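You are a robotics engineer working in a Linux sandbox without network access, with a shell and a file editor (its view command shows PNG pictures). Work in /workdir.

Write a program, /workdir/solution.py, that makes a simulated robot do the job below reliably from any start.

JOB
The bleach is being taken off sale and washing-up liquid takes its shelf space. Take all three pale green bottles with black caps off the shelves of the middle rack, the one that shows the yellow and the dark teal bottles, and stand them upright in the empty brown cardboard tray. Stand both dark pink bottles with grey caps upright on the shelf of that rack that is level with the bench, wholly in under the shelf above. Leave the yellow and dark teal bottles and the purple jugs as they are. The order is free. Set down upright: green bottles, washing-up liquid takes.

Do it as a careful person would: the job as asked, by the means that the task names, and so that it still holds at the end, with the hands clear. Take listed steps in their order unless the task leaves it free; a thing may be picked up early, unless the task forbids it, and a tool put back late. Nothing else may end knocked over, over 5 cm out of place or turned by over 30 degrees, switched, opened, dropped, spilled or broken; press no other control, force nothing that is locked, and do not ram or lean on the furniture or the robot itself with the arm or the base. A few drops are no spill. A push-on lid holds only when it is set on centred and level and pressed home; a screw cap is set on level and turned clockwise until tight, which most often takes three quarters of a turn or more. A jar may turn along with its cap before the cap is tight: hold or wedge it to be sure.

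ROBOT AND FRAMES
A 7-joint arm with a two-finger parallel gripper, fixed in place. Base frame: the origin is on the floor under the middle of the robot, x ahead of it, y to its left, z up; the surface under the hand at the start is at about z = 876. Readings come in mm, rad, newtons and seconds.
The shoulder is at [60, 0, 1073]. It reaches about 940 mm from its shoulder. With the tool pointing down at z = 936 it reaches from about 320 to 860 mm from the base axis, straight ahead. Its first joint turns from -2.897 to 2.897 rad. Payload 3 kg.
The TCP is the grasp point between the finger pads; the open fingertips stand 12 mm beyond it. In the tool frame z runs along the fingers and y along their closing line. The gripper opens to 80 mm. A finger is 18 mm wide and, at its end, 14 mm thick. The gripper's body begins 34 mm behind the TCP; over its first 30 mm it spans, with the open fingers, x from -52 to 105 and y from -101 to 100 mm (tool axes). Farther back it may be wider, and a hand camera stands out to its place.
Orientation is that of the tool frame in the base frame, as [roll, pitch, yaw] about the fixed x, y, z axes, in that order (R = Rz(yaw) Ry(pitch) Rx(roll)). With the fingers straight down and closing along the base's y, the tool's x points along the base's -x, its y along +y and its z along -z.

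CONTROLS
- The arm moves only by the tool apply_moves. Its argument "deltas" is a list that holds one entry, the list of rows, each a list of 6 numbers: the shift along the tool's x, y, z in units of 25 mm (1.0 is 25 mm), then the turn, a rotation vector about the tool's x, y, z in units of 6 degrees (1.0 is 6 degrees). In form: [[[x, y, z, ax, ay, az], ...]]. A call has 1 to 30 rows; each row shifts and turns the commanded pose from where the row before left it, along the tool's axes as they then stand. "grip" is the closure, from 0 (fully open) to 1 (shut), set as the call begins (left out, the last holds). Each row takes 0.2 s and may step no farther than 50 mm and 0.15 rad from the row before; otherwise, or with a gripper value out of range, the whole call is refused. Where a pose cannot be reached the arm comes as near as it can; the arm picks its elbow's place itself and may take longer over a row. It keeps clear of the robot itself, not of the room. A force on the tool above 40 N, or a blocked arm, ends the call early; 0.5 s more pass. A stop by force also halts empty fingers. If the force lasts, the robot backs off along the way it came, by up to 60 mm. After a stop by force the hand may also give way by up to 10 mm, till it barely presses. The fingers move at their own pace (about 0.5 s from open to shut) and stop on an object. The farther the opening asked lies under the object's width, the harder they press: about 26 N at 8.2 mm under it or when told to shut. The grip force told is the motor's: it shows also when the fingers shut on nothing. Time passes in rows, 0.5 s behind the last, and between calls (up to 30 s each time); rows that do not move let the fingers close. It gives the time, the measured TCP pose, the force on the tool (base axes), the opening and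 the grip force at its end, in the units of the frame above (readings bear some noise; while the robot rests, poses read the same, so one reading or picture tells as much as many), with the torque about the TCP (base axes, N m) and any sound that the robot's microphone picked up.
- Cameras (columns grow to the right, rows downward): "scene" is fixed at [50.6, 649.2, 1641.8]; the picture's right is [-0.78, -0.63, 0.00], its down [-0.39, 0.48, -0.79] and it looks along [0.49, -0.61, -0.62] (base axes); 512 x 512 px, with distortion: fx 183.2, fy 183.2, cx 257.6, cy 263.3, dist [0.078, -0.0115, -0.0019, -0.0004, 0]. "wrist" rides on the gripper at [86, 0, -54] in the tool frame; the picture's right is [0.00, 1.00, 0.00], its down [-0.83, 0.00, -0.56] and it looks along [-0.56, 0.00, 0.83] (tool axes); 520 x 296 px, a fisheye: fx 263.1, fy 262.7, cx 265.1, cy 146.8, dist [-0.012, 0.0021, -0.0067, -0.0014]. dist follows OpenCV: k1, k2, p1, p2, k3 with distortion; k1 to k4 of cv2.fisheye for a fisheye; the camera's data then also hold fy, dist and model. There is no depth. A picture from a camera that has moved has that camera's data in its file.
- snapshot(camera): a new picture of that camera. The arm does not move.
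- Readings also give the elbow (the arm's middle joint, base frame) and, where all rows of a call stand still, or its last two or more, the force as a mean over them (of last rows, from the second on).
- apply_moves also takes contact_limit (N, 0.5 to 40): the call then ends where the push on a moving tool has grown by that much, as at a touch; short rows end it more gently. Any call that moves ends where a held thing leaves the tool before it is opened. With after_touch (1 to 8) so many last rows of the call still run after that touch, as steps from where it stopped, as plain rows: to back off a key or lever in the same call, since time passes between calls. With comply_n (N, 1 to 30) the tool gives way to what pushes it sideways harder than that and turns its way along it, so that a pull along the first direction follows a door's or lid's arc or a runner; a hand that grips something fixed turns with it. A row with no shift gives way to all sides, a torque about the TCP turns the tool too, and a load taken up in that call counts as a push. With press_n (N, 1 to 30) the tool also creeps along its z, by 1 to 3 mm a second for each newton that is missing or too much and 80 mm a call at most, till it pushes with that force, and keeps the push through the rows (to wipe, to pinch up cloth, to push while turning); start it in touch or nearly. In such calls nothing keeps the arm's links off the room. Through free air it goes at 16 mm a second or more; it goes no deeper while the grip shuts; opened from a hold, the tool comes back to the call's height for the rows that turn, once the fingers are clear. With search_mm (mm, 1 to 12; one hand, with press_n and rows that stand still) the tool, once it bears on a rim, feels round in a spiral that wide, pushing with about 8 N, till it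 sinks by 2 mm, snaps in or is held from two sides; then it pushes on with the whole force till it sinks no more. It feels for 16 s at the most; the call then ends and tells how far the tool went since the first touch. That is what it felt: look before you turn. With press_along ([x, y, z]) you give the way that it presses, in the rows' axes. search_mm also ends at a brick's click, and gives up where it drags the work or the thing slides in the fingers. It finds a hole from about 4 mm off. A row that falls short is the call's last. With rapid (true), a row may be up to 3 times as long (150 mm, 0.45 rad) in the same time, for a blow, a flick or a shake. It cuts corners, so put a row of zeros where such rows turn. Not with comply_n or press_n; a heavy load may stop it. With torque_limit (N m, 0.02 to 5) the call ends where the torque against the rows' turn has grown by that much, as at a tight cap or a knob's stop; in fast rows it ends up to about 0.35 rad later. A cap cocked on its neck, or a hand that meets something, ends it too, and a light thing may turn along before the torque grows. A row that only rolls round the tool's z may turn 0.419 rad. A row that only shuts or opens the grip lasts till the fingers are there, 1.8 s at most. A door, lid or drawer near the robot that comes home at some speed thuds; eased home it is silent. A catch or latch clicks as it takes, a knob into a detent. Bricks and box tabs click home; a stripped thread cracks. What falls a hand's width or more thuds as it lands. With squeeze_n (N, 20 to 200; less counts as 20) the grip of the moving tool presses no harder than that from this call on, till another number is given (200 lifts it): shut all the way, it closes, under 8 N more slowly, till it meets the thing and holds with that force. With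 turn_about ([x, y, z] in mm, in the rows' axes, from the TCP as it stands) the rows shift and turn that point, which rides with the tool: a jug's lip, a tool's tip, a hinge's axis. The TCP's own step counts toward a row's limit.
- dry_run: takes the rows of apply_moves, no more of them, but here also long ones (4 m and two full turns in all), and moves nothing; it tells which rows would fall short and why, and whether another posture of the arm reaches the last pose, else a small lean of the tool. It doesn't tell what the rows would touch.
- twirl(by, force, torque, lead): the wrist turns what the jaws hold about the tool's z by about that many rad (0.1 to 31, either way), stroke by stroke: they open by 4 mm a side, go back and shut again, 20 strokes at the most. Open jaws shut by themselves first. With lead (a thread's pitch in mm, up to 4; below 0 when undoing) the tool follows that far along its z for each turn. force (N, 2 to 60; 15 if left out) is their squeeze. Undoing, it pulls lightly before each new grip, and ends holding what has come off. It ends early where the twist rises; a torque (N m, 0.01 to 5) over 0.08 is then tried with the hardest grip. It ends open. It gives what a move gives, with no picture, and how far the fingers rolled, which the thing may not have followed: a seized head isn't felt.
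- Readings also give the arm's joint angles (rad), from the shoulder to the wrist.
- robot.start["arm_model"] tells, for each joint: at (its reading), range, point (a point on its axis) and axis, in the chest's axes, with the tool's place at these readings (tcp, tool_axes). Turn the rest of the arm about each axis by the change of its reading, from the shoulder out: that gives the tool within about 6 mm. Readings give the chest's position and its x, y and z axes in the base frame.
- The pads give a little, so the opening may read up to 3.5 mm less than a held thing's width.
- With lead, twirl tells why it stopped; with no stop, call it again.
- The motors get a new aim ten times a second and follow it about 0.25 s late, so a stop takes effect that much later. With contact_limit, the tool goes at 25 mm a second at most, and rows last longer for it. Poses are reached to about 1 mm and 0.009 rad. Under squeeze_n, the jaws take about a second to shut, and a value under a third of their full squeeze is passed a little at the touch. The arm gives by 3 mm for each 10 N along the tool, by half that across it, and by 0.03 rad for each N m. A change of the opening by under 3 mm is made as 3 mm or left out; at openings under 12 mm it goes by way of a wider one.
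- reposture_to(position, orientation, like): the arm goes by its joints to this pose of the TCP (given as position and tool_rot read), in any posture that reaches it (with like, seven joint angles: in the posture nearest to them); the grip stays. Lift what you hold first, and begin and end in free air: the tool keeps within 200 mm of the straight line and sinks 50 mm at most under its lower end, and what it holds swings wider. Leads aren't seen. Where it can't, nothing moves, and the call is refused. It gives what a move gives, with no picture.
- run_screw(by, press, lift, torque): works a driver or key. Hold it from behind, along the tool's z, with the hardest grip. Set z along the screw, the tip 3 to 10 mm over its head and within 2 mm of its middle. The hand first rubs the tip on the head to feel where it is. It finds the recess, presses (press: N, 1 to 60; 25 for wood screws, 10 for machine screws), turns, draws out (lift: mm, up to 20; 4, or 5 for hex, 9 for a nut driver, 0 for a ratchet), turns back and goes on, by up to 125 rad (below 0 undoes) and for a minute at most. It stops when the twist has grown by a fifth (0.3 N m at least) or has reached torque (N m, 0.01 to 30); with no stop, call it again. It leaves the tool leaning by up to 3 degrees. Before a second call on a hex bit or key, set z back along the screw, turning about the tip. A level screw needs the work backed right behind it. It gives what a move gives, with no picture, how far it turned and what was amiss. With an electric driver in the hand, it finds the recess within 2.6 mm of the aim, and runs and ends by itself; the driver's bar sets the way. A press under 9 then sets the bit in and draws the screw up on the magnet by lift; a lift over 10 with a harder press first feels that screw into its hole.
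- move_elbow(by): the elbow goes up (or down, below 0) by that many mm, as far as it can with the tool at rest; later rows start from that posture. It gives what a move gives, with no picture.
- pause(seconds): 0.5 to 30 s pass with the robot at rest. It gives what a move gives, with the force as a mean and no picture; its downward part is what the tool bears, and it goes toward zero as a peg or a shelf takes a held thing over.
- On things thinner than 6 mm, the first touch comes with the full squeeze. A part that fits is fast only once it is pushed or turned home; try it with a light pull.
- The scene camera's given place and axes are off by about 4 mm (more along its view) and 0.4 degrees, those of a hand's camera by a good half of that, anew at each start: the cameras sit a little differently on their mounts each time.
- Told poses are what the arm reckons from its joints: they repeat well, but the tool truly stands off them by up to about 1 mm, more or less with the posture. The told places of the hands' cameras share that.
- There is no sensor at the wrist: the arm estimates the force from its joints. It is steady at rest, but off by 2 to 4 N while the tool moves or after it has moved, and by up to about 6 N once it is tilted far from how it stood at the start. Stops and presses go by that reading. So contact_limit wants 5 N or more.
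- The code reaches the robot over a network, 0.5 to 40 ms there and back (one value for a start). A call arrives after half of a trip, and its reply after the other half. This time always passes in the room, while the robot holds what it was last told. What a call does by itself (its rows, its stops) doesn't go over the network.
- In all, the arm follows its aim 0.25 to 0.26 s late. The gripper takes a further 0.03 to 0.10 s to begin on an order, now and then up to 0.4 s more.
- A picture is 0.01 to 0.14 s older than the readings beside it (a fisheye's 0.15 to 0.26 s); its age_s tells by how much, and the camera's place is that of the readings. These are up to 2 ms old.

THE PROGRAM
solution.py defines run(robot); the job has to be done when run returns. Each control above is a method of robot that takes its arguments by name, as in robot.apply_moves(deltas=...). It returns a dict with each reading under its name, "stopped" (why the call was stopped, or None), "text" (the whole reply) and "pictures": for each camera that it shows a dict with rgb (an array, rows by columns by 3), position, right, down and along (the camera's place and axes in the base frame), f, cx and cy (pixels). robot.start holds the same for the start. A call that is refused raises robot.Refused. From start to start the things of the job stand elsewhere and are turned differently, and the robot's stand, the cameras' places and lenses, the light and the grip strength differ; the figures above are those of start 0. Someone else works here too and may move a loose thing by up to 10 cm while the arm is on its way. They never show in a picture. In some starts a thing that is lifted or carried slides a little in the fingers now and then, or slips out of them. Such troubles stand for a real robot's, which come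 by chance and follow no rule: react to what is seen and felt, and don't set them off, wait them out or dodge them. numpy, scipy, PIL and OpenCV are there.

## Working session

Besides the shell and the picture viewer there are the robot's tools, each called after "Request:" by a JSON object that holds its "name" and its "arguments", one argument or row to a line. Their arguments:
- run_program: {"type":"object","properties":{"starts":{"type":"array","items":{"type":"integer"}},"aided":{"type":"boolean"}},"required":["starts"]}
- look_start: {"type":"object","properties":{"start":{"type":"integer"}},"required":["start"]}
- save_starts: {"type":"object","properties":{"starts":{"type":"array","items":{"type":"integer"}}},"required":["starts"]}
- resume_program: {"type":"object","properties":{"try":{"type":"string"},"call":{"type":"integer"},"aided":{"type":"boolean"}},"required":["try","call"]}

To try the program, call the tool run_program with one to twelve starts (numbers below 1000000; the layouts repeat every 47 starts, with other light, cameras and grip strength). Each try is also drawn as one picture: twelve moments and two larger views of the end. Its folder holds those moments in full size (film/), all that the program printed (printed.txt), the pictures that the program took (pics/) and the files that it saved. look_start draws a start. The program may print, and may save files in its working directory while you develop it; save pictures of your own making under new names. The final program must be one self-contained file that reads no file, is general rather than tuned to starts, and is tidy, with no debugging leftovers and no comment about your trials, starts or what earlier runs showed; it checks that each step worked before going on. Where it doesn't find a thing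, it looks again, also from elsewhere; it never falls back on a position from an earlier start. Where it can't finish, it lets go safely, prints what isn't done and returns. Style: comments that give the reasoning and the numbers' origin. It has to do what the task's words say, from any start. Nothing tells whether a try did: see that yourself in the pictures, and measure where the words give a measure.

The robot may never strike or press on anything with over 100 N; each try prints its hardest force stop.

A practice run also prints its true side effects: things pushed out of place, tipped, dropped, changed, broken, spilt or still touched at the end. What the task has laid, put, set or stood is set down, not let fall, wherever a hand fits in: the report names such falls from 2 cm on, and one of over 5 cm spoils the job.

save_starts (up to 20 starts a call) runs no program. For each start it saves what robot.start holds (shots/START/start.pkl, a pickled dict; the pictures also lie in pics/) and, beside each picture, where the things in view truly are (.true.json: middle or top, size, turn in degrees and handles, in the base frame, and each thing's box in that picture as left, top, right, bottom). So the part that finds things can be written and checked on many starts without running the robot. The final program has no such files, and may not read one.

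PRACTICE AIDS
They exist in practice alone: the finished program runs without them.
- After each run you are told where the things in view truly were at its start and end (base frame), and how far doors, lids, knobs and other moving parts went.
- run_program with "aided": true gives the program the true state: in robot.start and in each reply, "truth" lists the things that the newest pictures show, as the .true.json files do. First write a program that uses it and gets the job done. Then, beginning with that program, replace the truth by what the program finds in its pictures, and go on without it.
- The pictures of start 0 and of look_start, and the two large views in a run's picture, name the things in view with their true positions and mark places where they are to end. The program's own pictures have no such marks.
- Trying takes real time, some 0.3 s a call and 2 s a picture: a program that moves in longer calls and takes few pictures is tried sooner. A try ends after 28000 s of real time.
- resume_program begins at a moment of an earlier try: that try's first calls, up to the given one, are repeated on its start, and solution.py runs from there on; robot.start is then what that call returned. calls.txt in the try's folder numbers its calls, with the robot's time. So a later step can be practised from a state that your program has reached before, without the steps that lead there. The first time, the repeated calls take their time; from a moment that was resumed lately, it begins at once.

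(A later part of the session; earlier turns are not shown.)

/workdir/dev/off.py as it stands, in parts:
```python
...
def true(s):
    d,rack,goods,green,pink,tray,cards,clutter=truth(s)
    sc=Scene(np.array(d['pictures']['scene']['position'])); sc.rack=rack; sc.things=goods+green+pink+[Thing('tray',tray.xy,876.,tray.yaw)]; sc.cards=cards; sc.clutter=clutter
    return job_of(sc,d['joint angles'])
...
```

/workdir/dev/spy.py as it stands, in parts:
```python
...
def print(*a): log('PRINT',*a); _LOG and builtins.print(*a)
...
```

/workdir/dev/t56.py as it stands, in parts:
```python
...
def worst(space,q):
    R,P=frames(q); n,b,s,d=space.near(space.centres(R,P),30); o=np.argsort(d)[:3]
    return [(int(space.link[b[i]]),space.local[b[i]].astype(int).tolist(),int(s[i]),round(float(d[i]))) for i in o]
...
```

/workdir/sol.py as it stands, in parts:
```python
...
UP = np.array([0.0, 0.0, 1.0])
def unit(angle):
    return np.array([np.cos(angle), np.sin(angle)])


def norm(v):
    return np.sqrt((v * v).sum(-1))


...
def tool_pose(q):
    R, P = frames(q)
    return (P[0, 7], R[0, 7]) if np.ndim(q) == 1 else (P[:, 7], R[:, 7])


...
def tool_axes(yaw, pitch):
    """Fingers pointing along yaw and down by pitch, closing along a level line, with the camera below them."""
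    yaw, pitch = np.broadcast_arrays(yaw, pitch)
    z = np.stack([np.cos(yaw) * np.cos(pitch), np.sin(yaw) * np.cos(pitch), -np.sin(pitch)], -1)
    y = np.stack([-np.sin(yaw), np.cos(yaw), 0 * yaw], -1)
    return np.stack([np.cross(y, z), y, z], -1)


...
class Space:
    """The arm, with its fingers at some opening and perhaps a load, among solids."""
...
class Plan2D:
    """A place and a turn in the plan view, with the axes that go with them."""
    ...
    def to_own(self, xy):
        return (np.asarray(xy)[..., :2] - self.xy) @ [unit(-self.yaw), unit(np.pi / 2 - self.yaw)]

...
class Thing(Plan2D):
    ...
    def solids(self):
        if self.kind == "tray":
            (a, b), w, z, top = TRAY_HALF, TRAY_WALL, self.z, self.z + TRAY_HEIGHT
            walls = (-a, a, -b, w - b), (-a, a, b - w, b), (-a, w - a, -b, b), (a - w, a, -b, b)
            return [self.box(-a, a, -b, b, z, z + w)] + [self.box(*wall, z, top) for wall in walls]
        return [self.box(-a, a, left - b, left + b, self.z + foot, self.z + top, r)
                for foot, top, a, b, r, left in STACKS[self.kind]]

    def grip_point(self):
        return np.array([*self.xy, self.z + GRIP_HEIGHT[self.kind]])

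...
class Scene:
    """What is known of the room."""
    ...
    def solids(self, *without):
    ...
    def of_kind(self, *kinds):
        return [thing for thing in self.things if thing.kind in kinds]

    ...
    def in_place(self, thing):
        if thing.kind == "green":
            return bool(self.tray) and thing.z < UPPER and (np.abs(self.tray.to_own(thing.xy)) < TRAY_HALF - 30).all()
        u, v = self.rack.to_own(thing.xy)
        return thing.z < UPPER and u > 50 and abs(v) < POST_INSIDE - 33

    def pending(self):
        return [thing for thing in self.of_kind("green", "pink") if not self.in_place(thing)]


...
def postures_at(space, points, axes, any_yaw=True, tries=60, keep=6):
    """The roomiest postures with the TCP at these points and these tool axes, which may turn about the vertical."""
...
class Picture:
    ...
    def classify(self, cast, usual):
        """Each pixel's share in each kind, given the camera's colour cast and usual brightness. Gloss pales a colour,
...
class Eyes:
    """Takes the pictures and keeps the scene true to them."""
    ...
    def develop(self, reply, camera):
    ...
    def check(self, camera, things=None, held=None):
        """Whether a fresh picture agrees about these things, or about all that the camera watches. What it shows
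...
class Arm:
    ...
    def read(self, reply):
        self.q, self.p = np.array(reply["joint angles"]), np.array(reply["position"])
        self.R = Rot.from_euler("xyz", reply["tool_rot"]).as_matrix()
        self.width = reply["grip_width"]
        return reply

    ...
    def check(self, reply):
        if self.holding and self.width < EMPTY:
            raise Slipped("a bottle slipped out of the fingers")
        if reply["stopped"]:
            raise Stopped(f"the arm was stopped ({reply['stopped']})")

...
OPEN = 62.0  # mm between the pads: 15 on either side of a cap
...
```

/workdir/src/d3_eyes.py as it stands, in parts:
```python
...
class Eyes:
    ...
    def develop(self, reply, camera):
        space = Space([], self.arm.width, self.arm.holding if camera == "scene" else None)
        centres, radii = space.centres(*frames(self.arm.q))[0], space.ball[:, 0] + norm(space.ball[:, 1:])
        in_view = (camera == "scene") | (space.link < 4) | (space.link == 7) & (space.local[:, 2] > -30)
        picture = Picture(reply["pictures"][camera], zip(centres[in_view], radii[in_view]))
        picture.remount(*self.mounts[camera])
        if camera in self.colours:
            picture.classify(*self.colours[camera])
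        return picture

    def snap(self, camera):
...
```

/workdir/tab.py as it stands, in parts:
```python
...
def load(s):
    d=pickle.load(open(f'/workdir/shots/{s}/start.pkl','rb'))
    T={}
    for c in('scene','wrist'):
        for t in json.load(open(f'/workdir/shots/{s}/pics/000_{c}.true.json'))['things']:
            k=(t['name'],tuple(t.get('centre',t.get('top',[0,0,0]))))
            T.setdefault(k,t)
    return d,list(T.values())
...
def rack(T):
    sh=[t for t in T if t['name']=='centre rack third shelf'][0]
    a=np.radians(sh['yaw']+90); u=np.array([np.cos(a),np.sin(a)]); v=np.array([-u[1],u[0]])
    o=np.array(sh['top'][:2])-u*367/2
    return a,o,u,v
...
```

```bash
cd /workdir && cat src/d1_picture.py | sed -n 1,110p; cat dev/pv.py | head -40
```

```text
# ------------------------------------------------------------------ pictures
# Colours as (warm, green) = ((R - B) / 2, G - (R + B) / 2) of the channels' logarithms, which shade does not
# change; the room's grey is (0, 0). Then their spread, how much darker than usual they can be (the pale bottles'
# mirror images in the shelves are darker), and whose they are. Bodies come first, then labels.
COLOURS = [
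    (0.00, 0.17, 0.03, -0.8, "green"), (0.27, -0.46, 0.07, -1.6, "pink"), (0.32, 0.04, 0.035, -1.6, "tray"),
    (-0.03, -0.12, 0.03, -0.05, "purple"), (0.13, 0.07, 0.025, -0.05, "purple"),
    (0.85, 0.42, 0.14, -1.6, "yellow"), (0.36, 0.39, 0.07, -1.6, "yellow"),
    (-0.52, 0.44, 0.10, -1.6, "teal"), (-0.30, 0.30, 0.05, -1.6, "teal"), (0.03, 0.29, 0.03, -1.6, "teal"),
    (0.02, 0.00, 0.035, -9, "grey"), (-0.10, 0.00, 0.035, -9, "grey"), (-0.07, 0.07, 0.03, -9, "grey"),
    (-0.16, 0.13, 0.035, -9, "grey"),
]
FAR = 9999.0


class Picture:
    def __init__(self, data, balls):
        """balls: centres and radii of the robot's parts, which hide what lies behind them."""
        self.lens, self.position = data, np.array(data["position"])
        self.axes = np.array([data["right"], data["down"], data["along"]])
        self.fisheye = data["model"] == "fisheye"
        logs = np.log(cv2.GaussianBlur(data["rgb"].astype(np.float32), (0, 0), 0.8) + 4)
        r, g, b = logs.transpose(2, 0, 1)
        self.light, self.tint = logs.mean(2), np.dstack([(r - b) / 2, g - (r + b) / 2])
        self.rays = self.pixel_rays()
        self.open = self.rays @ self.axes[2] > (np.cos(1.06) if self.fisheye else 0)  # the fisheye's corners are black
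        for centre, radius in balls:
            self.open &= ~self.cone(centre, radius + 4)
        self.shares, self.depths = {}, {}
        self.clear_light = np.where(self.full_size(self.open), self.light, np.nan)

    def pixel_rays(self):
        """The directions of every second pixel of every second row."""
        c = self.lens
        K = np.array([[c["f"], 0, c["cx"]], [0, c["fy"], c["cy"]], [0, 0, 1]])
        grid = np.stack(np.meshgrid(*(np.arange(0.5, n, 2) for n in self.light.shape[::-1])), -1)
        flat = (cv2.fisheye if self.fisheye else cv2).undistortPoints(grid.reshape(-1, 1, 2), K, np.array(c["dist"]))
        rays = np.c_[flat[:, 0], np.ones(len(flat))] @ self.axes
        return np.float32(rays / norm(rays)[:, None]).reshape(*grid.shape[:2], 3)

    def remount(self, shift, turn):
        """Correct the camera's place and axes by a shift and a turn, both in its own axes. The turn is about the
        fingertips, 100 mm ahead, so that it leaves them where they were seen."""
        turn = Rot.from_rotvec(turn @ self.axes).as_matrix().T
        self.position = self.position + shift @ self.axes + 100 * (self.axes[2] - self.axes[2] @ turn)
        self.axes, self.rays, self.depths = self.axes @ turn, self.rays @ np.float32(turn), {}

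    def cone(self, centre, radius):
        to = np.float32(centre - self.position)
        return self.rays @ to > (np.sqrt(to @ to - radius ** 2) if norm(to) > radius else -FAR)

    def full_size(self, layer):
        return cv2.resize(np.float32(layer), self.light.shape[::-1], interpolation=cv2.INTER_NEAREST)

    def pixels(self, points):
        """Column and row of points in the room; outside the picture for those behind the camera."""
        c, k = self.lens, np.float32(self.lens["dist"])
        x, y, z = np.moveaxis(np.float32(points - self.position) @ np.float32(self.axes.T), -1, 0)
        r = np.sqrt(x * x + y * y) + 1e-6
        angle = np.minimum(np.arctan2(r, z), 1.4 if self.fisheye else 1.15)
        if self.fisheye:
            t = angle ** 2
            scale = angle * (1 + t * (k[0] + t * (k[1] + t * (k[2] + t * k[3])))) / r
            x, y = x * scale, y * scale
        else:
            x, y = x * np.tan(angle) / r, y * np.tan(angle) / r
            t = x * x + y * y
            scale = 1 + t * (k[0] + t * (k[1] + t * k[4])) + 2 * (k[2] * y + k[3] * x)
            x, y = x * scale + k[3] * t, y * scale + k[2] * t
        return x * np.float32(c["f"]) + np.float32(c["cx"]), y * np.float32(c["fy"]) + np.float32(c["cy"])

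    def sample(self, layer, points):
        """The layer's values at these points of the room (n, m, 3); zero outside the picture."""
        return cv2.remap(layer, *self.pixels(points), cv2.INTER_LINEAR)

    def classify(self, cast, usual):
        """Each pixel's share in each kind, given the camera's colour cast and usual brightness. Gloss pales a colour,
        so its spread is wider towards grey; grain makes the colour of dark pixels less sure."""
        warm, green = np.moveaxis(self.tint - np.float32(cast), -1, 0)
        grain = 0.25 * np.exp(-2 * self.light)
        odds = {}
        for a, b, spread, darkest, kind in COLOURS:
            size = float(np.hypot(a, b))
            across, along = spread ** 2 + grain, spread ** 2 + grain + (0.2 * size) ** 2
            off = ((warm * b - green * a) / size) ** 2 / across + ((warm * a + green * b) / size - size) ** 2 / along
            odds[kind] = odds.get(kind, 0) + np.exp(-off / 2) / np.sqrt(across * along) * (self.light > usual + darkest)
        total = sum(odds.values()) + 1.0
        self.shares = {kind: np.float16(value / total) for kind, value in odds.items()}

    def depth(self, solids):
        """How far each ray runs before it meets one of the solids, each taken as an eight-sided prism."""
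        depth = np.full(self.open.shape, FAR, np.float32)
        for one in solids:
            if one not in self.depths:
                x, y, yaw, hx, hy, r, foot, top = one
                middle, turns = np.array([x, y, (foot + top) / 2]), np.arange(4) * np.pi / 4
                some = np.flatnonzero(self.cone(middle, norm(np.array([hx, hy, (top - foot) / 2]))))
                sides = np.vstack([np.c_[unit(yaw + turns).T, np.zeros(4)], UP])
                half = np.r_[np.abs(unit(turns)).T @ [hx - r, hy - r] + r, (top - foot) / 2][:, None]
                rate = np.float32(sides) @ self.rays.reshape(-1, 3)[some].T + 1e-9
                at, span = np.float32(sides @ (middle - self.position))[:, None] / rate, np.float32(half) / np.abs(rate)
                enter = (at - span).max(0)
                hit = (enter > 0) & (enter < (at + span).min(0))
                self.depths[one] = np.int32(some[hit]), enter[hit]
            some, enter = self.depths[one]
            depth.flat[some] = np.minimum(depth.flat[some], enter)
        return depth


def climb(score, start, steps, rounds):
# offline access to saved views as Picture objects
from data import *
import build,time; build.build('/workdir/dev/solp.py')
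from solp import *
def finger_balls(c,opening):
    R=np.array([c[k] for k in('right','down','along')]).T@CAMERA_AXES; p=c['position']-R@CAMERA_AT
    return [(p+R@[0,s*(opening/2+y),zz],r) for y,zz,r in FINGER_BALLS for s in(-1,1)]
def pics(V,opening=80,e=np.zeros(3)):
    out=[]
    for v in V:
        c=v['pictures']['wrist']; A=np.array([c[k] for k in('right','down','along')])
        out.append(Picture(dict(c,position=c['position']+e@A),finger_balls(c,opening)))
    return out
def survey(run): return views(run)[:15 if run[:3]>='012' else 14]
```

```bash
cd /workdir && cat src/d2_things.py; cat dev/again.py | head -40
```

```text
# ------------------------------------------------------------------ finding things
# The coloured part of each kind, foot to neck: height, half depth, half width, shift to the left, and how much
# a wrong colour counts there (little on a pale label). Then how square the section is (2 is round).
OUTLINES = {
    "green": ([(0, 30, 30, 0, 1), (8, 35, 35, 0, 1), (18, 35, 35, 0, 1), (22, 35, 35, 0, -1), (76, 35, 35, 0, -1),
               (80, 35, 35, 0, 1), (90, 35, 35, 0, 1), (100, 33, 33, 0, 1), (110, 30, 30, 0, 1),
               (122, 32.5, 32.5, 0, 1), (140, 34, 34, 0, 1), (155, 32, 32, 0, 1), (165, 28.5, 28.5, 0, 1),
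               (175, 23.5, 23.5, 0, 1), (185, 16, 16, 0, 1)], 2),
    "pink": ([(0, 31, 31, 0, 1), (6, 34, 34, 0, 1), (22, 34, 34, 0, 1), (26, 34, 34, 0, 0.1), (108, 34, 34, 0, 0.1),
              (122, 34, 34, 0, 1), (140, 31, 31, 0, 1), (160, 24, 24, 0, 1), (180, 17, 17, 0, 1),
              (190, 14.5, 14.5, 0, 0.5), (197, 14.5, 14.5, 0, 0.5)], 2),
    "purple": ([(0, 26, 55, 0, 1), (8, 29, 58.5, 0, 1), (22, 29, 58.5, 0, 1), (28, 29, 58.5, 0, 0.2),
                (162, 29, 58.5, 0, 0.2), (170, 29, 58.5, 0, 1), (185, 29, 58.5, 0, 1), (200, 28, 54, 0, 1),
                (212, 25, 44, 2, 1), (222, 17, 22, 5, 1)], 3.5),
    "yellow": ([(0, 21, 35, 0, 1), (8, 23, 37.5, 0, 1), (195, 23, 37.5, 0, 1), (208, 18, 20, 0, 1)], 3.5),
    "teal": ([(0, 23, 44, 0, 1), (10, 25, 47, 0, 0.4), (115, 25, 47, 0, 0.4), (135, 24, 37, 9, 0.4),
              (164, 18, 19, 21, 0.4)], 3.5),
    "tray": ([(0, 150, 100, 0, 1), (60, 150, 100, 0, 1), (60, 1, 1, 0, 1)], 100),
}


@functools.lru_cache(None)
def skin(kind, spacing):
    """A kind's surface in patches of about this size: their middles, their outward areas and their weights."""
    rows, power = np.array(OUTLINES[kind][0], float), OUTLINES[kind][1]
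    along = np.r_[0, np.cumsum(norm(np.diff(rows[:, [0, 2]], axis=0)))]
    at = np.linspace(0, along[-1], int(along[-1] / spacing) + 2)
    if kind == "tray":  # its rim is a sharp edge
        at = np.union1d(at, along)
    z, a, b, left, weight = (np.interp(at, along, column)[:, None] for column in rows.T)
    c, s = unit(np.linspace(0, 2 * np.pi, 8 * int(0.4 * (a + b).max() / spacing + 1) + 1))
    out = (np.abs(c) ** power + np.abs(s) ** power) ** (-1 / power)
    mesh = np.stack([a * c * out, b * s * out + left, z + 0 * c], -1)
    # A point anywhere in each patch, as their middles would leave the outline loose by half a patch.
    up, on = np.random.default_rng(0).random((2, len(at) - 1, len(c) - 1, 1))
    rings = up * mesh[1:, 1:] + (1 - up) * mesh[:-1, 1:], up * mesh[1:, :-1] + (1 - up) * mesh[:-1, :-1]
    middles = on * rings[0] + (1 - on) * rings[1]
    areas = np.cross(mesh[1:, 1:] - mesh[:-1, :-1], mesh[1:, :-1] - mesh[:-1, 1:]) / 2
    return middles.reshape(-1, 3), areas.reshape(-1, 3), ((weight[1:] + weight[:-1]) / 2 + 0 * c[1:]).ravel()


class Evidence:
    """What some pictures say for and against a thing of one kind at any place, given all else that is known."""

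    def __init__(self, scene, pictures, kind, *without):
        self.kind, self.layers, self.facing = kind, [], scene.rack.yaw
        others = [thing for thing in scene.things if thing not in without]
        for picture in pictures:
            # Pixels that belong to a thing of the same kind say nothing for one more; hidden ones say nothing at all.
            taken = picture.depth([s for thing in others if thing.kind == kind for s in thing.solids()]) < FAR
            depth = picture.depth(scene.screens() + [s for thing in others for s in thing.solids()]) * picture.open
            share = np.float32(picture.shares[kind])
            layer = np.dstack([share * picture.full_size(~taken), 1 - share, picture.full_size(depth)])
            self.layers.append((picture, layer))

    def weigh(self, poses, z, spacing):
        """For each pose (x, y, yaw), the pixels of its outline that have the kind's colour and that have not."""
        middles, areas, weights = skin(self.kind, spacing)
        turns = Rot.from_euler("z", poses[:, 2:]).as_matrix().transpose(0, 2, 1)
        points = np.float32(middles @ turns + np.c_[poses[:, :2], np.full(len(poses), z)][:, None])
        areas, pro, con = np.float32(areas @ turns), 0, 0
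        for picture, layer in self.layers:
            back = np.float32(picture.position) - points
            distance = np.sqrt(np.einsum("nmk,nmk->nm", back, back))
            seen = picture.sample(layer, points)
            size = (np.maximum(np.einsum("nmk,nmk->nm", back, areas), 0) * picture.lens["f"] ** 2 / distance ** 3
                    * (seen[..., 2] > distance - 10))
            pro = pro + (size * seen[..., 0]) @ (weights >= 0)
            con = con + (size * seen[..., 1]) @ np.maximum(weights, 0) + (size * seen[..., 0]) @ np.maximum(-weights, 0)
        return pro, con

    def score(self, poses, z, spacing):
        batches = np.array_split(poses, len(poses) * len(skin(self.kind, spacing)[0]) // 100000 + 1)
        return np.concatenate([np.subtract(*self.weigh(batch, z, spacing)) for batch in batches])

    def fit(self, pose, z):
        """The best pose near this one, the pixels that speak for it and their share of all that were seen."""
        fine = 8.0 if self.kind == "tray" else 5.0
        if self.kind in GRIP_HEIGHT:
            place = climb(lambda xy: self.score(np.c_[xy, 0 * xy[:, 0]], z, fine), pose[:2], [8, 8], 5)[0]
            pose = np.r_[place, 0]
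        else:
            # The turn of other goods hardly shows in their outlines; they are stood facing the front, give or take.
            liking = 0 if self.kind == "tray" else 0.4 * self.weigh(pose[None], z, 8.0)[0]
            pose = climb(lambda poses: self.score(poses, z, 8.0) - liking * (poses[:, 2] - self.facing) ** 2, pose,
                         [8, 8, 0.08], 4)[0]
        (pro,), (con,) = self.weigh(pose[None], z, fine)
        return pose, pro, pro / (pro + con + 1)


def search_things(scene, pictures, kind, spots, z, most):
    """Add up to so many things of this kind that stand at height z near some of the spots (a grid of x, y).
    Returns how many were added."""
    yaws = np.radians(np.arange(0, 180, 15)) if kind == "tray" else [scene.rack.yaw]
    poses = np.concatenate([np.dstack([spots, np.full(spots.shape[:2], yaw)])[:, :, None] for yaw in yaws], 2)
    evidence = Evidence(scene, pictures, kind)
    rough = evidence.score(poses.reshape(-1, 3), z, 45.0 if kind == "tray" else 26.0).reshape(poses.shape[:3])
    added = 0
    for peak in peaks(rough, 5)[:12]:
        if added >= most or rough[peak] <= 0:
            break
        if evidence.score(poses[peak][None], z, 13.0)[0] > 0:
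            pose, pixels, share = evidence.fit(poses[peak], z)
            rivals = [other for other in scene.things if other.z == z and "tray" not in (kind, other.kind)]
            if share > 0.6 and pixels > 300 and all(norm(other.xy - pose[:2]) > 45 for other in rivals):
                scene.things.append(Thing(kind, pose[:2], z, pose[2]))
                evidence, added = Evidence(scene, pictures, kind), added + 1
    return added


def find_things(scene, pictures, kinds):
    """Things in front are found first; with them known, those that they half hide stand out in the next round."""
    def grid(u0, u1, v0, v1, step):
        return scene.rack.to_base(np.stack(np.meshgrid(np.arange(u0, u1, step), np.arange(v0, v1, step)), -1))

    shelf = grid(25, RACK_DEPTH - 25, 25 - POST_INSIDE, POST_INSIDE - 25, 15)
    level = grid(BENCH_FRONT, RACK_DEPTH - 25, BENCH_END, 900, 15)
    places = [("tray", grid(BENCH_FRONT + 60, -60, -680, 800, 35), BENCH), ("pink", level, BENCH)]
    places += [(kind, shelf, z) for kind in ("teal", "yellow", "purple") for z in (BENCH, UPPER)]
    places += [("green", level, BENCH), ("green", shelf, UPPER)]
    scene.things = []
    for turn in range(3):
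        added = 0
        if turn == 1 and scene.tray:  # with bottles in it, the tray fits as well crosswise until they are known
            scene.things.remove(scene.tray)
        for kind, spots, z in places:
            most = WANTED.get(kind, 20) - len(scene.of_kind(kind))
            added += kind in kinds and most > 0 and search_things(scene, pictures, kind, spots, z, most)
        if not added:
            break
        for thing in scene.things:
            pose = Evidence(scene, pictures, thing.kind, thing).fit(thing.pose, thing.z)[0]
            thing.xy, thing.yaw = pose[:2], pose[2]


def find_cards(scene, pictures):
    """The price cards, by the yellow rim that hangs below a deck's lip. They stay where they are, so the pictures of
    all surveys vote. To be safe, a stretch of lip counts as a card until more pictures speak against one than for."""
    cards, v = [], np.arange(-POST_INSIDE, POST_INSIDE, 4)
    for deck in DECKS[:2]:
        points = scene.rack.point(-1, v[:, None], deck - np.arange(CARD_DROP - 25, CARD_DROP + 4, 2))
        votes = scene.card_votes.setdefault(deck, np.zeros(len(v)))
        for picture in pictures:
            seen = picture.sample(picture.full_size(picture.open), points).min(1) > 0.5
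            yellow = picture.sample(np.float32(picture.shares["yellow"]), points).max(1) > 0.5
            votes += seen * np.where(yellow, 1, -1)
        runs = ndimage.find_objects(ndimage.label(ndimage.binary_closing(votes >= 0, np.ones(7)))[0])
        cards += [(v[run][0] - 3, v[run][-1] + 3, deck) for run in runs if len(v[run]) > 12]
    return cards


def find_clutter(scene, pictures):
    """Boxes round whatever else lies on the bench: the space through which no picture shows the bare, dark top."""
    rack, known = scene.rack, scene.screens() + [s for thing in scene.things for s in thing.solids()]
    u, v, z = np.mgrid[BENCH_FRONT + 20:-5:10, -600:601:10, BENCH + 14:BENCH + 320:10]
    points = rack.point(u, v, z).reshape(-1, z.shape[2], 3)
    free = busy = False
    for picture in pictures:
        top = picture.sample(picture.light, points[:, :1])
        if (top > 1).sum() > 200:
            bare = np.float32(picture.shares["grey"]) * (picture.light < np.median(top[top > 1]) + 0.3)
            depth = picture.full_size(picture.depth(known) * picture.open)
            seen = picture.sample(np.dstack([cv2.erode(bare, np.ones((5, 5))), bare, depth]), points)
            free = free | (seen[..., 0] > 0.5) & (seen[..., 2] > norm(points - picture.position))
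            busy = busy | (seen[..., 1] < 0.5) & (seen[..., 2] > FAR - 1)
    height = 10 * np.cumprod(busy & ~free, 1).sum(1).reshape(u.shape[:2])
    patches = ndimage.label(ndimage.binary_opening(height > 0, np.ones((4, 4))))[0]
    clutter = []
    for n, part in enumerate(ndimage.find_objects(patches)):
        own = height[patches == n + 1]  # seen from above, a low thing's middle looks higher than it is
        top = 320 if np.median(own) > 80 else max(np.median(own), 40)
        sides = u[part].min() - 5, u[part].max() + 5, v[part].min() - 5, v[part].max() + 5
        clutter.append(rack.box(*sides, BENCH, BENCH + top))
    # Clear things do not show this way, so the back of the bench beside the rack is kept out of as far as can be.
    for side in (-1, 1):
        places = [rack.to_own(thing.xy) for thing in scene.of_kind("pink")]
        edge = max([610] + [side * v + 55 for u, v in places if u > -230])
        clutter.append(rack.box(-170, 0, side * edge, side * 1200, BENCH, BENCH + 300))
    return clutter
# redo any survey of a run offline: python3 again.py 'glob' [which]
from show import *
import glob,os
NAMES={'bleach bottle':'green','washing-up liquid bottle':'pink','tray':'tray'}
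class A: holding=None
def surveys(run):
    out=[[]]
    for f in sorted(glob.glob(f'/workdir/runs/{run}/v*.pkl')):
        v=pickle.load(open(f,'rb')); v['n']=int(f[-7:-4])
        if v['tag']=='look' and 'wrist' in v['pictures']: out[-1].append(v)
        elif v['tag']=='look': out[-1].append(v); out.append([])
    return [g for g in out if g]
def redo(G,stock=True,most=15):
    last=G[-1]; V=[v for v in G if 'wrist' in v['pictures']][:most]
    arm=A(); arm.q,arm.width=V[0]['q'],V[0]['w']; rob=A(); rob.start=V[0]; sc=Scene(np.zeros(3)); e=Eyes(rob,arm,sc); e.pictures=[]
    e.mounts['wrist']=V[-1]['mount'].copy(); sc.rack=Plan2D(*last['rack'])
    for v in V:
        arm.q,arm.width=v['q'],v['w']; p=e.develop(v,'wrist'); p.n=v['n']; e.pictures.append(p)
    T={}
    for v in G:
        for t in v['truth']:
            if t['name'] in NAMES: c=t.get('centre') or t['top']; T[(NAMES[t['name']],round(c[0]),round(c[1]),1250 if c[2]>1250 else 876)]=t
    if stock: e.take_stock(OUTLINES)
    return e,sc,T
if __name__=='__main__':
  for r in sorted(glob.glob('/workdir/runs/'+sys.argv[1])):
    run=os.path.basename(r); S=surveys(run)
    for k in ([int(x) for x in sys.argv[2].split(',')] if len(sys.argv)>2 else range(len(S))):
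        t0=time.time(); e,sc,T=redo(S[k])
        print(run,k,'cpu %.0f'%(time.time()-t0),*[f"{x.kind[0]} {min([norm(np.array(k[1:3])-x.xy) for k in T if k[0]==x.kind and k[3]==x.z],default=-1):.1f}" for x in sorted(sc.of_kind(*WANTED),key=lambda t:t.kind)],'goods',len(sc.things)-len(sc.of_kind(*WANTED)),sc.missing(),flush=True)
```

```bash
cd /workdir && cat > /tmp/m.py <<'E'
import pickle,numpy as np,cv2
L=[('037_start30',24),('037_start36',22),('037_start46',24),('037_start6',24),('037_start30',77),('037_start6',83),('036_start15',58),('037_start46',23)]
ims=[]
for r,n in L:
    v=pickle.load(open(f'/workdir/runs/{r}/v{n:03d}.pkl','rb')); p=list(v['pictures'].values())[0]['rgb'].copy()
    p=cv2.resize(p,(520,296)); cv2.putText(p,f'{r} {n}',(5,15),0,.5,(255,0,0),1); ims.append(p)
cv2.imwrite('/tmp/m.png',np.vstack([np.hstack(ims[i:i+2]) for i in range(0,8,2)])[...,::-1])
E
python3 /tmp/m.py
```

```text
(no output)
```

View /tmp/m.png

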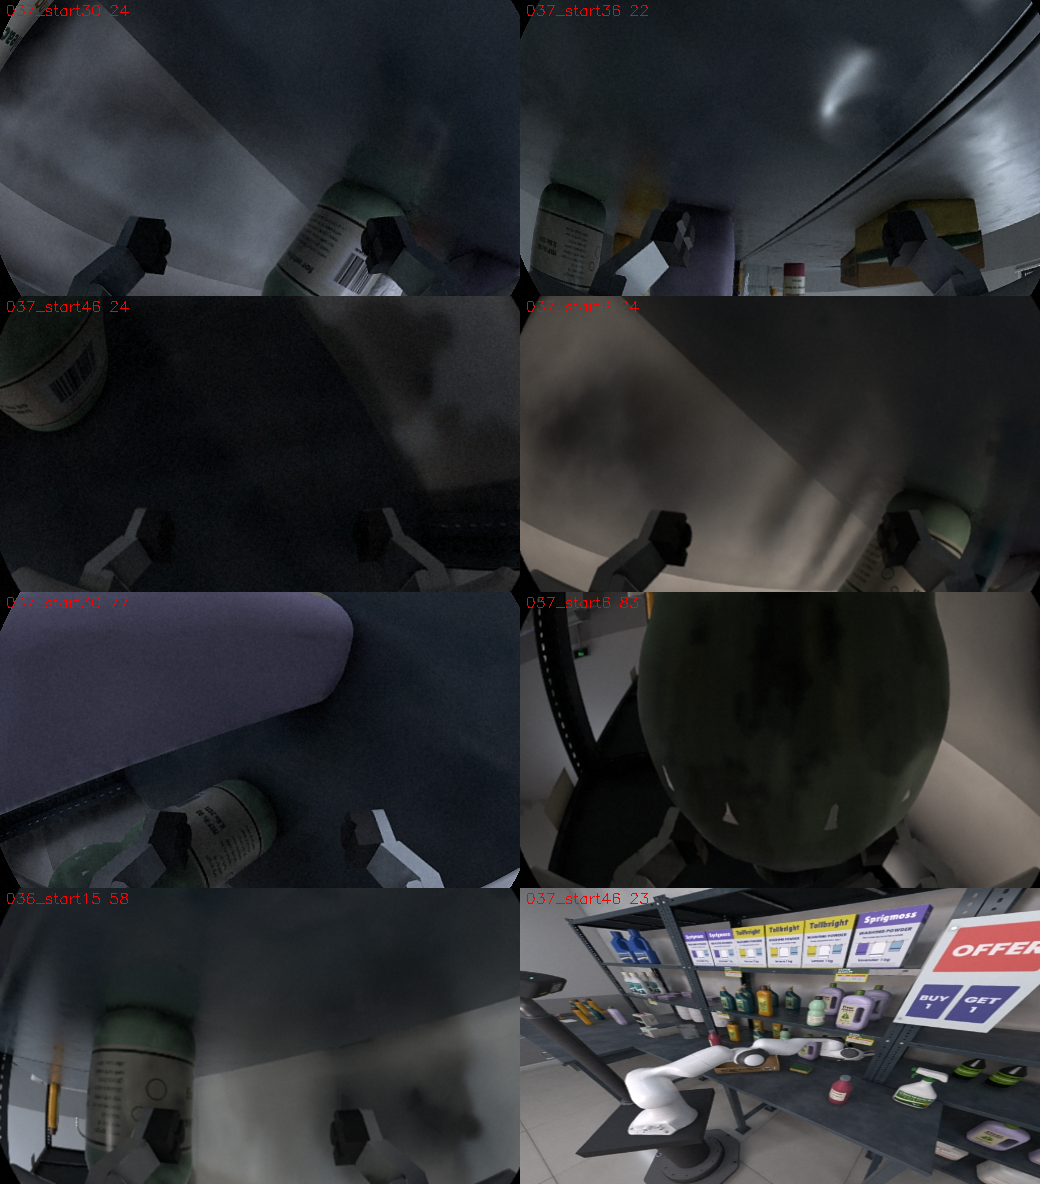

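```bash
cd /workdir && cat dev/moved.py | head -50; ls -d runs/03[0-7]* | tr '\n' ' '; ls runs/033_*/v010.pkl | wc -l
```

```text
# things that stand somewhere new, other than where the hand let go of them
from show import *
import glob,os,re
np.set_printoptions(suppress=True,precision=0,linewidth=200)
for r in sum([sorted(glob.glob('/workdir/runs/'+a)) for a in sys.argv[1:]],[]):
    fs=sorted(glob.glob(r+'/v*.pkl')); seen={}; out=[]; tcps=[]
    for f in fs:
        v=pickle.load(open(f,'rb'))
        if 'q' not in v or not v.get('truth'): continue
        p=tool_pose(v['q'])[0]; tcps.append(p); new={}
        for t in v['truth']:
            if 'cap' in t['name']: continue
            c=np.array(t.get('centre') or t['top']); old=seen.setdefault(t['name'],[])
            if old and 4<min(norm(o-c) for o in old)<104 and not (v['w']<40 and norm(c[:2]-p[:2])<60) and t['name'] not in ('price card',):
                o=min(old,key=lambda o:norm(o-c))
                if not any(norm(o-np.array(x.get('centre') or x['top']))<2 for x in v['truth']) and (t['name'] not in('bleach bottle','washing-up liquid bottle') or any(norm(o-k)<2 for k in first.get(t['name'],[]))):
                    out.append(f"{f[-7:-4]} {t['name']} {o}->{c} tcp {p}")
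            if not any(norm(o-c)<2 for o in old): new.setdefault(t['name'],[]).append(c)
        for k in new: seen[k]+=new[k]
        if len(tcps)<=15: first={k:list(x) for k,x in seen.items()}
    print(os.path.basename(r),len(fs),*out,sep='\n   ' if out else ' ')
runs/030_start54 runs/030_start56 runs/030_start61 runs/030_start63 runs/030_start73 runs/030_start78 runs/031_start104 runs/031_start105 runs/031_start107 runs/031_start109 runs/031_start112 runs/031_start113 runs/031_start114 runs/031_start115 runs/031_start95 runs/031_start97 runs/031_start98 runs/031_start99 runs/032_start114 runs/032_start118 runs/032_start119 runs/032_start120 runs/032_start123 runs/032_start124 runs/032_start125 runs/032_start126 runs/033_start101 runs/033_start103 runs/033_start108 runs/033_start110 runs/033_start127 runs/033_start128 runs/033_start129 runs/033_start130 runs/034_start37 runs/034_start38 runs/034_start39 runs/034_start40 runs/034_start41 runs/034_start43 runs/034_start44 runs/034_start45 runs/034_start46 runs/036_start15 runs/036_start19 runs/036_start30 runs/036_start36 runs/036_start38 runs/036_start45 runs/036_start46 runs/036_start6 runs/037_start19 runs/037_start30 runs/037_start36 runs/037_start45 runs/037_start46 runs/037_start6 8
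```

```bash
cd /workdir && export OMP_NUM_THREADS=1 && cat > dev/t60.py <<'E'
# wrist checks on recorded pictures: false alarms with the true place believed, hits with a wrong place believed
from off import *
import glob,copy
class R: pass
rng=np.random.default_rng(1)
res={}
for r in sum([sorted(glob.glob('/workdir/runs/'+a)) for a in sys.argv[1:]],[]):
    for f in sorted(glob.glob(r+'/v*.pkl')):
        v=pickle.load(open(f,'rb'))
        if v['tag'] not in('check','put') or 'wrist' not in v['pictures'] or not v['truth']: continue
        T=[np.array(t['centre']) for t in v['truth'] if t['name']=='bleach bottle']
        p=tool_pose(v['q'])[0]
        sc=Scene(np.zeros(3)); sc.rack=Plan2D(*v['rack']); sc.cards=v['cards']; sc.things=[Thing(*t) for t in v['things']]
        G=[t for t in sc.of_kind('green') if norm(t.xy-p[:2])<300 and any(norm(t.xy-c[:2])<6 for c in T) and (v['tag']=='put' or not sc.in_place(t))]
        if not G: continue
        g=min(G,key=lambda t:norm(t.grip_point()-p)); xy=g.xy.copy(); a=rng.uniform(0,7); off=rng.uniform(35,100)*unit(a)
        arm=R(); arm.q,arm.width,arm.holding=v['q'],v['w'],None; rob=R(); rob.start=v
        e=Eyes(rob,arm,sc); e.mounts['wrist']=v['mount']
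        pic=e.develop(v,'wrist'); own=np.nanmedian(pic.clear_light); cast,usual=v['colours']
        e.snap=lambda c:pic; e.look_for=lambda *a:None
        for name,u in (('now',usual),('min',min(usual,own)),('half',min(usual,(own+usual)/2)),('min+.3',min(usual,own+.3))):
            pic.classify(cast,u)
            g.xy=xy; e.doubts=[]; false=not e.check('wrist',[g])
            g.xy=xy+off; e.doubts=[]; hit=not e.check('wrist',[g])
            res.setdefault(name,[]).append((false,hit))
            if false: print(f[-22:],name,'false',round(own-usual,2),flush=True)
for k,x in res.items(): print(k,len(x),np.sum(x,0))
E
(python3 dev/t60.py '037_*' '036_start15' '036_start38' '033_*' > /tmp/a.txt 2>&1 &); timeout 570 python3 dev/t60.py '032_*' '031_start1*' > /tmp/b.txt 2>&1; sleep 20; cat /tmp/a.txt /tmp/b.txt
```

```text
s/037_start30/v024.pkl now false -0.46
s/037_start30/v024.pkl half false -0.46
s/037_start30/v024.pkl min+.3 false -0.46
s/037_start30/v044.pkl now false -0.4
s/037_start30/v045.pkl now false -0.1
s/037_start30/v045.pkl half false -0.1
s/037_start30/v045.pkl min+.3 false -0.1
s/037_start30/v077.pkl now false -0.39
s/037_start30/v077.pkl half false -0.39
s/037_start30/v077.pkl min+.3 false -0.39
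s/037_start36/v022.pkl now false -0.28
s/037_start36/v022.pkl min false -0.28
s/037_start36/v022.pkl half false -0.28
s/037_start36/v022.pkl min+.3 false -0.28
s/037_start36/v043.pkl now false -0.38
s/037_start36/v043.pkl min false -0.38
s/037_start36/v043.pkl half false -0.38
s/037_start36/v043.pkl min+.3 false -0.38
s/037_start36/v044.pkl now false -0.28
s/037_start36/v044.pkl min false -0.28
s/037_start36/v044.pkl half false -0.28
s/037_start36/v044.pkl min+.3 false -0.28
s/037_start46/v024.pkl now false -1.0
ns/037_start6/v024.pkl now false -0.21
ns/037_start6/v024.pkl min false -0.21
ns/037_start6/v024.pkl half false -0.21
ns/037_start6/v024.pkl min+.3 false -0.21
ns/037_start6/v083.pkl now false -0.71
s/036_start15/v058.pkl now false -0.33
s/036_start15/v058.pkl min+.3 false -0.33
/033_start130/v037.pkl now false -0.05
/033_start130/v037.pkl min false -0.05
/033_start130/v037.pkl half false -0.05
/033_start130/v037.pkl min+.3 false -0.05
now 366 [ 12 264]
min 366 [  5 267]
half 366 [  8 265]
min+.3 366 [  9 265]
/032_start118/v031.pkl now false -0.26
/032_start118/v031.pkl min false -0.26
/032_start118/v031.pkl half false -0.26
/032_start118/v031.pkl min+.3 false -0.26
/031_start113/v024.pkl now false -0.07
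/031_start113/v024.pkl min false -0.07
/031_start113/v024.pkl half false -0.07
/031_start113/v024.pkl min+.3 false -0.07
/031_start113/v044.pkl now false 0.03
/031_start113/v044.pkl min false 0.03
/031_start113/v044.pkl half false 0.03
/031_start113/v044.pkl min+.3 false 0.03
now 323 [  3 254]
min 323 [  3 257]
half 323 [  3 256]
min+.3 323 [  3 257]
```

```bash
cd /workdir && python3 - <<'E'
s=open('src/d3_eyes.py').read()
s=s.replace("""        if camera in self.colours:
            picture.classify(*self.colours[camera])
""","""        if camera in self.colours:
            cast, usual = self.colours[camera]
            picture.classify(cast, min(usual, np.nanmedian(picture.clear_light)))  # under a shelf all is darker
""")
open('src/d3_eyes.py','w').write(s)
E
awk '$1>205 && $1<245' runs/037_start45/trace.txt | cut -c1-130; grep -l "robot's body" runs/0[23]*/log.txt runs/03*/printed.txt 2>/dev/null | sort | tr '\n' ' '; grep -n -A3 -B3 "230\." runs/037_start45/calls.txt | cut -c1-160 | head -20
```

```text
206.8 -1.365 -0.538 0.037 1.799 0.01 2.087 -0.024 136.5 -283.5 1361.1 -0.6 -2.7 -0.8 80.0 0 0.0 -0.1
207.8 -1.363 -0.538 0.037 1.799 0.01 2.087 -0.024 136.8 -283.3 1361.2 -0.8 -2.5 -0.9 80.0 0 0.0 -0.1
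209.0 -1.363 -0.538 0.037 1.799 0.01 2.087 -0.024 136.8 -283.3 1361.2 -0.9 -2.7 -0.9 80.0 0 0.0 -0.1
211.7 -1.044 -0.6 0.354 1.803 0.143 2.107 -0.269 325.2 -123.5 1358.7 -1.7 -1.3 -1.0 80.0 0 0.0 -0.1
212.7 -1.045 -0.6 0.354 1.803 0.145 2.107 -0.269 325.0 -123.8 1358.7 -1.8 -1.3 -1.0 80.0 0 0.0 -0.1
214.0 -1.045 -0.6 0.354 1.803 0.145 2.107 -0.269 325.0 -123.8 1358.7 -1.8 -1.4 -1.1 80.0 0 0.0 -0.1
216.4 -0.826 -0.71 0.447 1.785 0.237 2.189 -0.497 330.1 19.7 1371.7 -2.0 -2.7 -1.4 80.0 0 -0.1 -0.1
217.4 -0.623 -0.658 0.361 1.792 0.18 2.162 -0.391 329.7 19.5 1371.7 -0.6 -1.2 0.3 80.0 0 0.0 -0.1
218.5 -0.426 -0.621 0.264 1.798 0.131 2.147 -0.286 329.6 19.4 1371.7 -0.1 0.4 -2.5 80.0 0 0.0 -0.2
219.6 -0.202 -0.595 0.147 1.801 0.079 2.135 -0.178 329.8 19.5 1371.6 0.4 -2.0 -1.3 80.0 0 0.0 -0.2
221.3 -0.075 -0.579 0.3 1.803 0.124 2.1 -0.222 325.7 123.9 1358.8 -1.7 -1.2 -1.6 80.0 0 0.0 -0.1
222.3 -0.075 -0.581 0.298 1.803 0.126 2.1 -0.222 325.7 123.8 1358.9 -1.6 -0.9 -1.7 80.0 0 0.0 -0.1
223.6 -0.075 -0.579 0.298 1.801 0.126 2.101 -0.22 325.8 123.9 1359.4 -1.9 0.6 -1.9 80.0 0 0.0 -0.1
225.6 0.07 -0.627 0.401 1.799 0.178 2.121 -0.323 266.2 204.9 1360.3 -0.6 -1.8 -0.7 80.0 0 0.0 -0.1
226.8 0.311 -0.579 0.276 1.805 0.115 2.101 -0.211 266.4 204.7 1360.2 -0.7 -2.1 0.9 80.0 0 0.1 -0.2
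228.9 0.578 -0.586 0.307 1.801 0.133 2.105 -0.236 190.1 260.9 1360.2 -0.7 -1.0 -1.0 80.0 0 0.0 -0.0
230.9 0.962 -0.557 0.195 1.805 0.079 2.093 -0.145 141.2 281.2 1359.2 -1.2 1.0 -0.3 80.0 0 0.1 -0.1
232.0 0.962 -0.557 0.195 1.805 0.079 2.093 -0.145 141.3 281.2 1359.1 -1.2 0.9 -0.4 80.0 0 0.0 -0.1
238.2 0.108 -0.908 -0.632 1.761 -0.401 2.257 0.773 136.0 -283.1 1359.4 -0.8 -1.5 -2.2 80.0 0 0.1 -0.1
239.3 0.108 -0.908 -0.63 1.763 -0.401 2.257 0.773 136.0 -282.9 1359.4 -0.6 -0.8 -2.3 80.0 0 0.0 -0.1
240.4 0.108 -0.908 -0.63 1.763 -0.401 2.257 0.773 136.0 -282.9 1359.4 -0.5 -0.7 -2.2 80.0 0 0.0 -0.1
243.2 0.515 -0.689 -0.513 1.787 -0.244 2.15 0.454 325.9 -123.3 1359.7 -1.4 -0.3 -1.6 80.0 0 0.1 -0.0
244.2 0.513 -0.689 -0.513 1.787 -0.244 2.15 0.454 325.5 -123.8 1359.8 -1.1 -2.1 -1.2 80.0 0 0.0 -0.1
runs/037_start45/log.txt runs/037_start45/printed.txt 126-126 225.6 s apply_moves
127-127 226.8 s reposture_to
128-128 228.9 s apply_moves
129:129 230.9 s apply_moves
130-130 232.0 s apply_moves
131-131 238.2 s apply_moves
132-132 239.3 s pause
```

```bash
cd /workdir && ls -d runs/02[5-9]* runs/03* | wc -l; grep -H "Slipped" runs/02[5-9]*/log.txt runs/03*/log.txt | grep RAISED | sed -e 's/runs.//; s/.log.txt//; s/RAISED//; s/a bottle slipped out of the fingers//' | cut -c1-120; ls runs/037_start19 | grep -v pkl; for r in runs/02[5-9]* runs/03[0-4]*; do grep -q "Not done" $r/printed.txt && echo $r $(tail -1 $r/printed.txt | cut -c1-100); done
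```

```text
82
025_start59: 147.7  follow Slipped  at [258. -46.] 1100.2 F [-0.7 -1.7 -1.3]
025_start68: 145.0  follow Slipped  at [197.  38.] 1100.0 F [1.1 1.6 2.5]
027_start34: 152.9  follow Slipped  at [131.  -1.] 1100.0 F [0.9 0.5 1. ]
027_start59:3246.2  follow Slipped  at [257.  -5.] 1090.3 F [ 0.7 -2.  -3.4]
029_start59: 141.6  follow Slipped  at [127. -25.] 1102.0 F [-0.9 -0.7 -1.9]
030_start56: 139.2  follow Slipped  at [  90. -305.] 1096.3 F [-1.4 -2.   1.3]
031_start95: 358.0  follow Slipped  at [ 22. -39.] 1473.9 F [-0.6  2.   2.7]
032_start114: 363.3  follow Slipped  at [ 124. -394.] 1107.0 F [-3.9 -0.7  1.8]
037_start19: 610.2  follow Slipped  at [  97. -112.] 1475.3 F [-1.3 -1.9 -0.4]
calls.txt
film
film.png
log.txt
pics
printed.txt
solution.py
trace.txt
runs/025_start59 Not done: a green bottle is not in its place.
runs/027_start59 Not done: a green bottle was not found.
runs/034_start40 Not done: a green bottle is not in its place; a green bottle is not in its place.
runs/034_start46 Not done: a green bottle is not in its place.
```

```bash
cd /workdir && export OMP_NUM_THREADS=1 && cat dev/t59.py && python3 - <<'E'
import sys; sys.path.insert(0,'dev')
from off import *
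j=true(17); sc=j.scene
for t in sc.things:
    if t.z<1000: print(t.kind,sc.rack.to_own(t.xy).round(),round(np.degrees(t.yaw-sc.rack.yaw)))
print(sc.cards)
E
```

```text
from t56 import *
s=int(sys.argv[1]); j=true(s); sc=j.scene; r=sc.rack; at=eval(sys.argv[2])
th=min(sc.of_kind('green'),key=lambda t:norm(r.to_own(t.xy)-at)+(t.z>1000)*1000)
if 'map' in sys.argv:
    us=np.arange(120,281,20); vs=np.arange(-160,161,20)+round(at[1],-1)
    u,v=np.meshgrid(us,vs,indexing='ij'); P=r.point(u,v,876.).reshape(-1,3)
    caps=np.repeat(P,3,0)+(198+7.5)*UP
    _,gap,aim=postures_at(Space(sc.solids(*sc.pending()),OPEN),caps,np.tile(LOW_PITCH[[0,2,4]],(len(P),1,1)),tries=40)
    room=np.full(len(P),-99.); np.maximum.at(room,aim//3,gap)
    print('    ',*['%4d'%x for x in vs])
    for a,row in zip(us,room.reshape(u.shape)): print('%4d'%a,*['%4d'%x for x in row])
for uv in [r.to_own(th.xy)]+eval(sys.argv[3]):
    th.xy=r.to_base(uv); t0=time.process_time(); print('from',np.round(uv))
    for h in range(-150,151,15):
        way=np.r_[unit(r.yaw+np.radians(h)),0]
        st,g=push_strokes(sc.solids(th),np.r_[th.xy,876],way)
        if len(st) and g[:,4].max()>2:
            i=np.clip(g,0,12).sum(1).argmax(); R=tool_pose(st[i,5])[1]; k=min((g[i]>2).sum(),9)
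            print('%4d'%h,len(st),g.max(0).round().astype(int),'yaw %.0f pitch %.0f'%(np.degrees(np.arctan2(R[1,2],R[0,2])-r.yaw),-np.degrees(np.arcsin(R[2,2]))),'up',(10*R[2]).round().astype(int),worst(Space(sc.solids(th),80),st[i,k])[:2],flush=True)
purple [  79. -167.] -8
teal [ 85. 183.] -6
yellow [ 58. 386.] 4
yellow [270. 192.] 0
yellow [270. 366.] 0
green [ 180. -179.] 0
green [182. 183.] 0
pink [-300. -492.] 0
pink [-96. 322.] 0
tray [-213.   58.] 141
[(-470, -368, 1250), (322, 426, 1250), (-368, -266, 1613), (165, 267, 1613)]
```

```bash
cd /workdir && export OMP_NUM_THREADS=1 && cat > dev/t61.py <<'E'
from t56 import *
j=true(17); sc=j.scene; r=sc.rack
for at in [(182,183)]:
    th=min(sc.of_kind('green'),key=lambda t:norm(r.to_own(t.xy)-at)+(t.z>1000)*1000)
    sp=Space(sc.solids(*sc.pending()),OPEN)
    for flip in (0,1):
      for pitch in (-6,0,4,10,16,22,29,37):
        A=tool_axes(0.0,np.radians(pitch))@np.diag([-1,-1,1] if flip else [1,1,1])
        q,gap,aim=postures_at(sp,th.grip_point()+7*UP,A,tries=300)
        if len(q):
            i=gap.argmax(); R=tool_pose(q[i])[1]
            print(at,'flip',flip,'pitch',pitch,'gap %.1f'%gap[i],'yaw %.0f'%np.degrees(np.arctan2(R[1,2],R[0,2])-r.yaw),q[i].round(2).tolist(),worst(sp,q[i])[:3])
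E
python3 dev/t61.py; cat dev/t56.py | head -20
```

```text
(182, 183) flip 0 pitch -6 gap 10.4 yaw 80 [-0.23, 1.51, 1.32, 0.45, 0.39, 1.2, -1.68] [(5, [88, 43, 0], 20, 10), (7, [8, 89, -46], 26, 14), (4, [0, 90, -40], 4, 15)]
(182, 183) flip 0 pitch 0 gap 6.3 yaw 80 [-0.27, 1.61, 1.73, 0.52, -0.18, 1.16, -1.52] [(4, [0, 82, 0], 4, 6), (4, [0, 90, -40], 4, 10), (5, [88, 43, 0], 20, 10)]
(182, 183) flip 0 pitch 29 gap -23.9 yaw 16 [0.2, 0.74, 0.09, 1.41, 0.29, -0.08, -0.35] [(7, [88, 0, -58], 25, -24), (5, [88, 43, 0], 4, -18), (5, [88, 10, 0], 4, -15)]
(182, 183) flip 1 pitch -6 gap 10.4 yaw 80 [-0.23, 1.51, 1.32, 0.45, 0.39, 1.2, 1.47] [(5, [88, 43, 0], 20, 10), (7, [-8, -89, -46], 26, 14), (4, [0, 90, -40], 4, 15)]
(182, 183) flip 1 pitch 0 gap 6.3 yaw 80 [-0.27, 1.61, 1.73, 0.52, -0.18, 1.16, 1.62] [(4, [0, 82, 0], 4, 6), (4, [0, 90, -40], 4, 10), (5, [88, 43, 0], 20, 10)]
(182, 183) flip 1 pitch 22 gap -6.5 yaw 18 [-0.49, 1.14, 1.08, 1.21, -1.96, 0.25, -2.08] [(7, [0, -44, -84], 27, -7), (7, [0, -73, -84], 27, -6), (7, [0, -52, -56], 27, -5)]
from off import *
import sol
def tip_postures(space,point,local,tries=150):
    """postures with the tool point `local` at `point`, any orientation"""
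    q=RNG.uniform(Q_MIN,Q_MAX,(tries,7))
    q[:,0]=np.arctan2(point[1],point[0]-60)+RNG.uniform(-.8,.8,tries); q[:,1]=RNG.uniform(0,1.5,tries); q[:,3]=RNG.uniform(.5,1.8,tries)
    def err(R,P):
        p=P[:,7]+R[:,7]@local; axes=R[:,:7,:,2]*SENSE[:,None]
        return p-point,np.cross(axes,p[:,None]-P[:,:7]).transpose(0,2,1)
    def stepped(step,limit):
        step=step*limit/np.maximum(limit,np.abs(step).max(1,keepdims=True)); return np.clip(q+step,Q_MIN+Q_SPARE,Q_MAX-Q_SPARE)
    for _ in range(15):
        e,J=err(*frames(q)); q=stepped(least_step(J,-e,10.),.5)
    for turn in range(70):
        R,P=frames(q); e,J=err(R,P); c,g,H=nearness(space,q,R,P,8 if turn>40 else -np.inf); Jt=J.transpose(0,2,1)
        q=stepped(-np.linalg.solve(H+Jt@J+1.*np.eye(7),g[...,None]+Jt@e[...,None])[...,0],.3 if turn<30 else .1 if turn<55 else .015)
        if turn in(10,25): k=np.argsort(c+.2*(e**2).sum(1))[:len(q)//2]; q=q[k]
    e,_=err(*frames(q)); gap=np.where(norm(e)<1.5,space.gap(q),-99); return q,gap
def worst(space,q):
    R,P=frames(q); n,b,s,d=space.near(space.centres(R,P),30); o=np.argsort(d)[:3]
```

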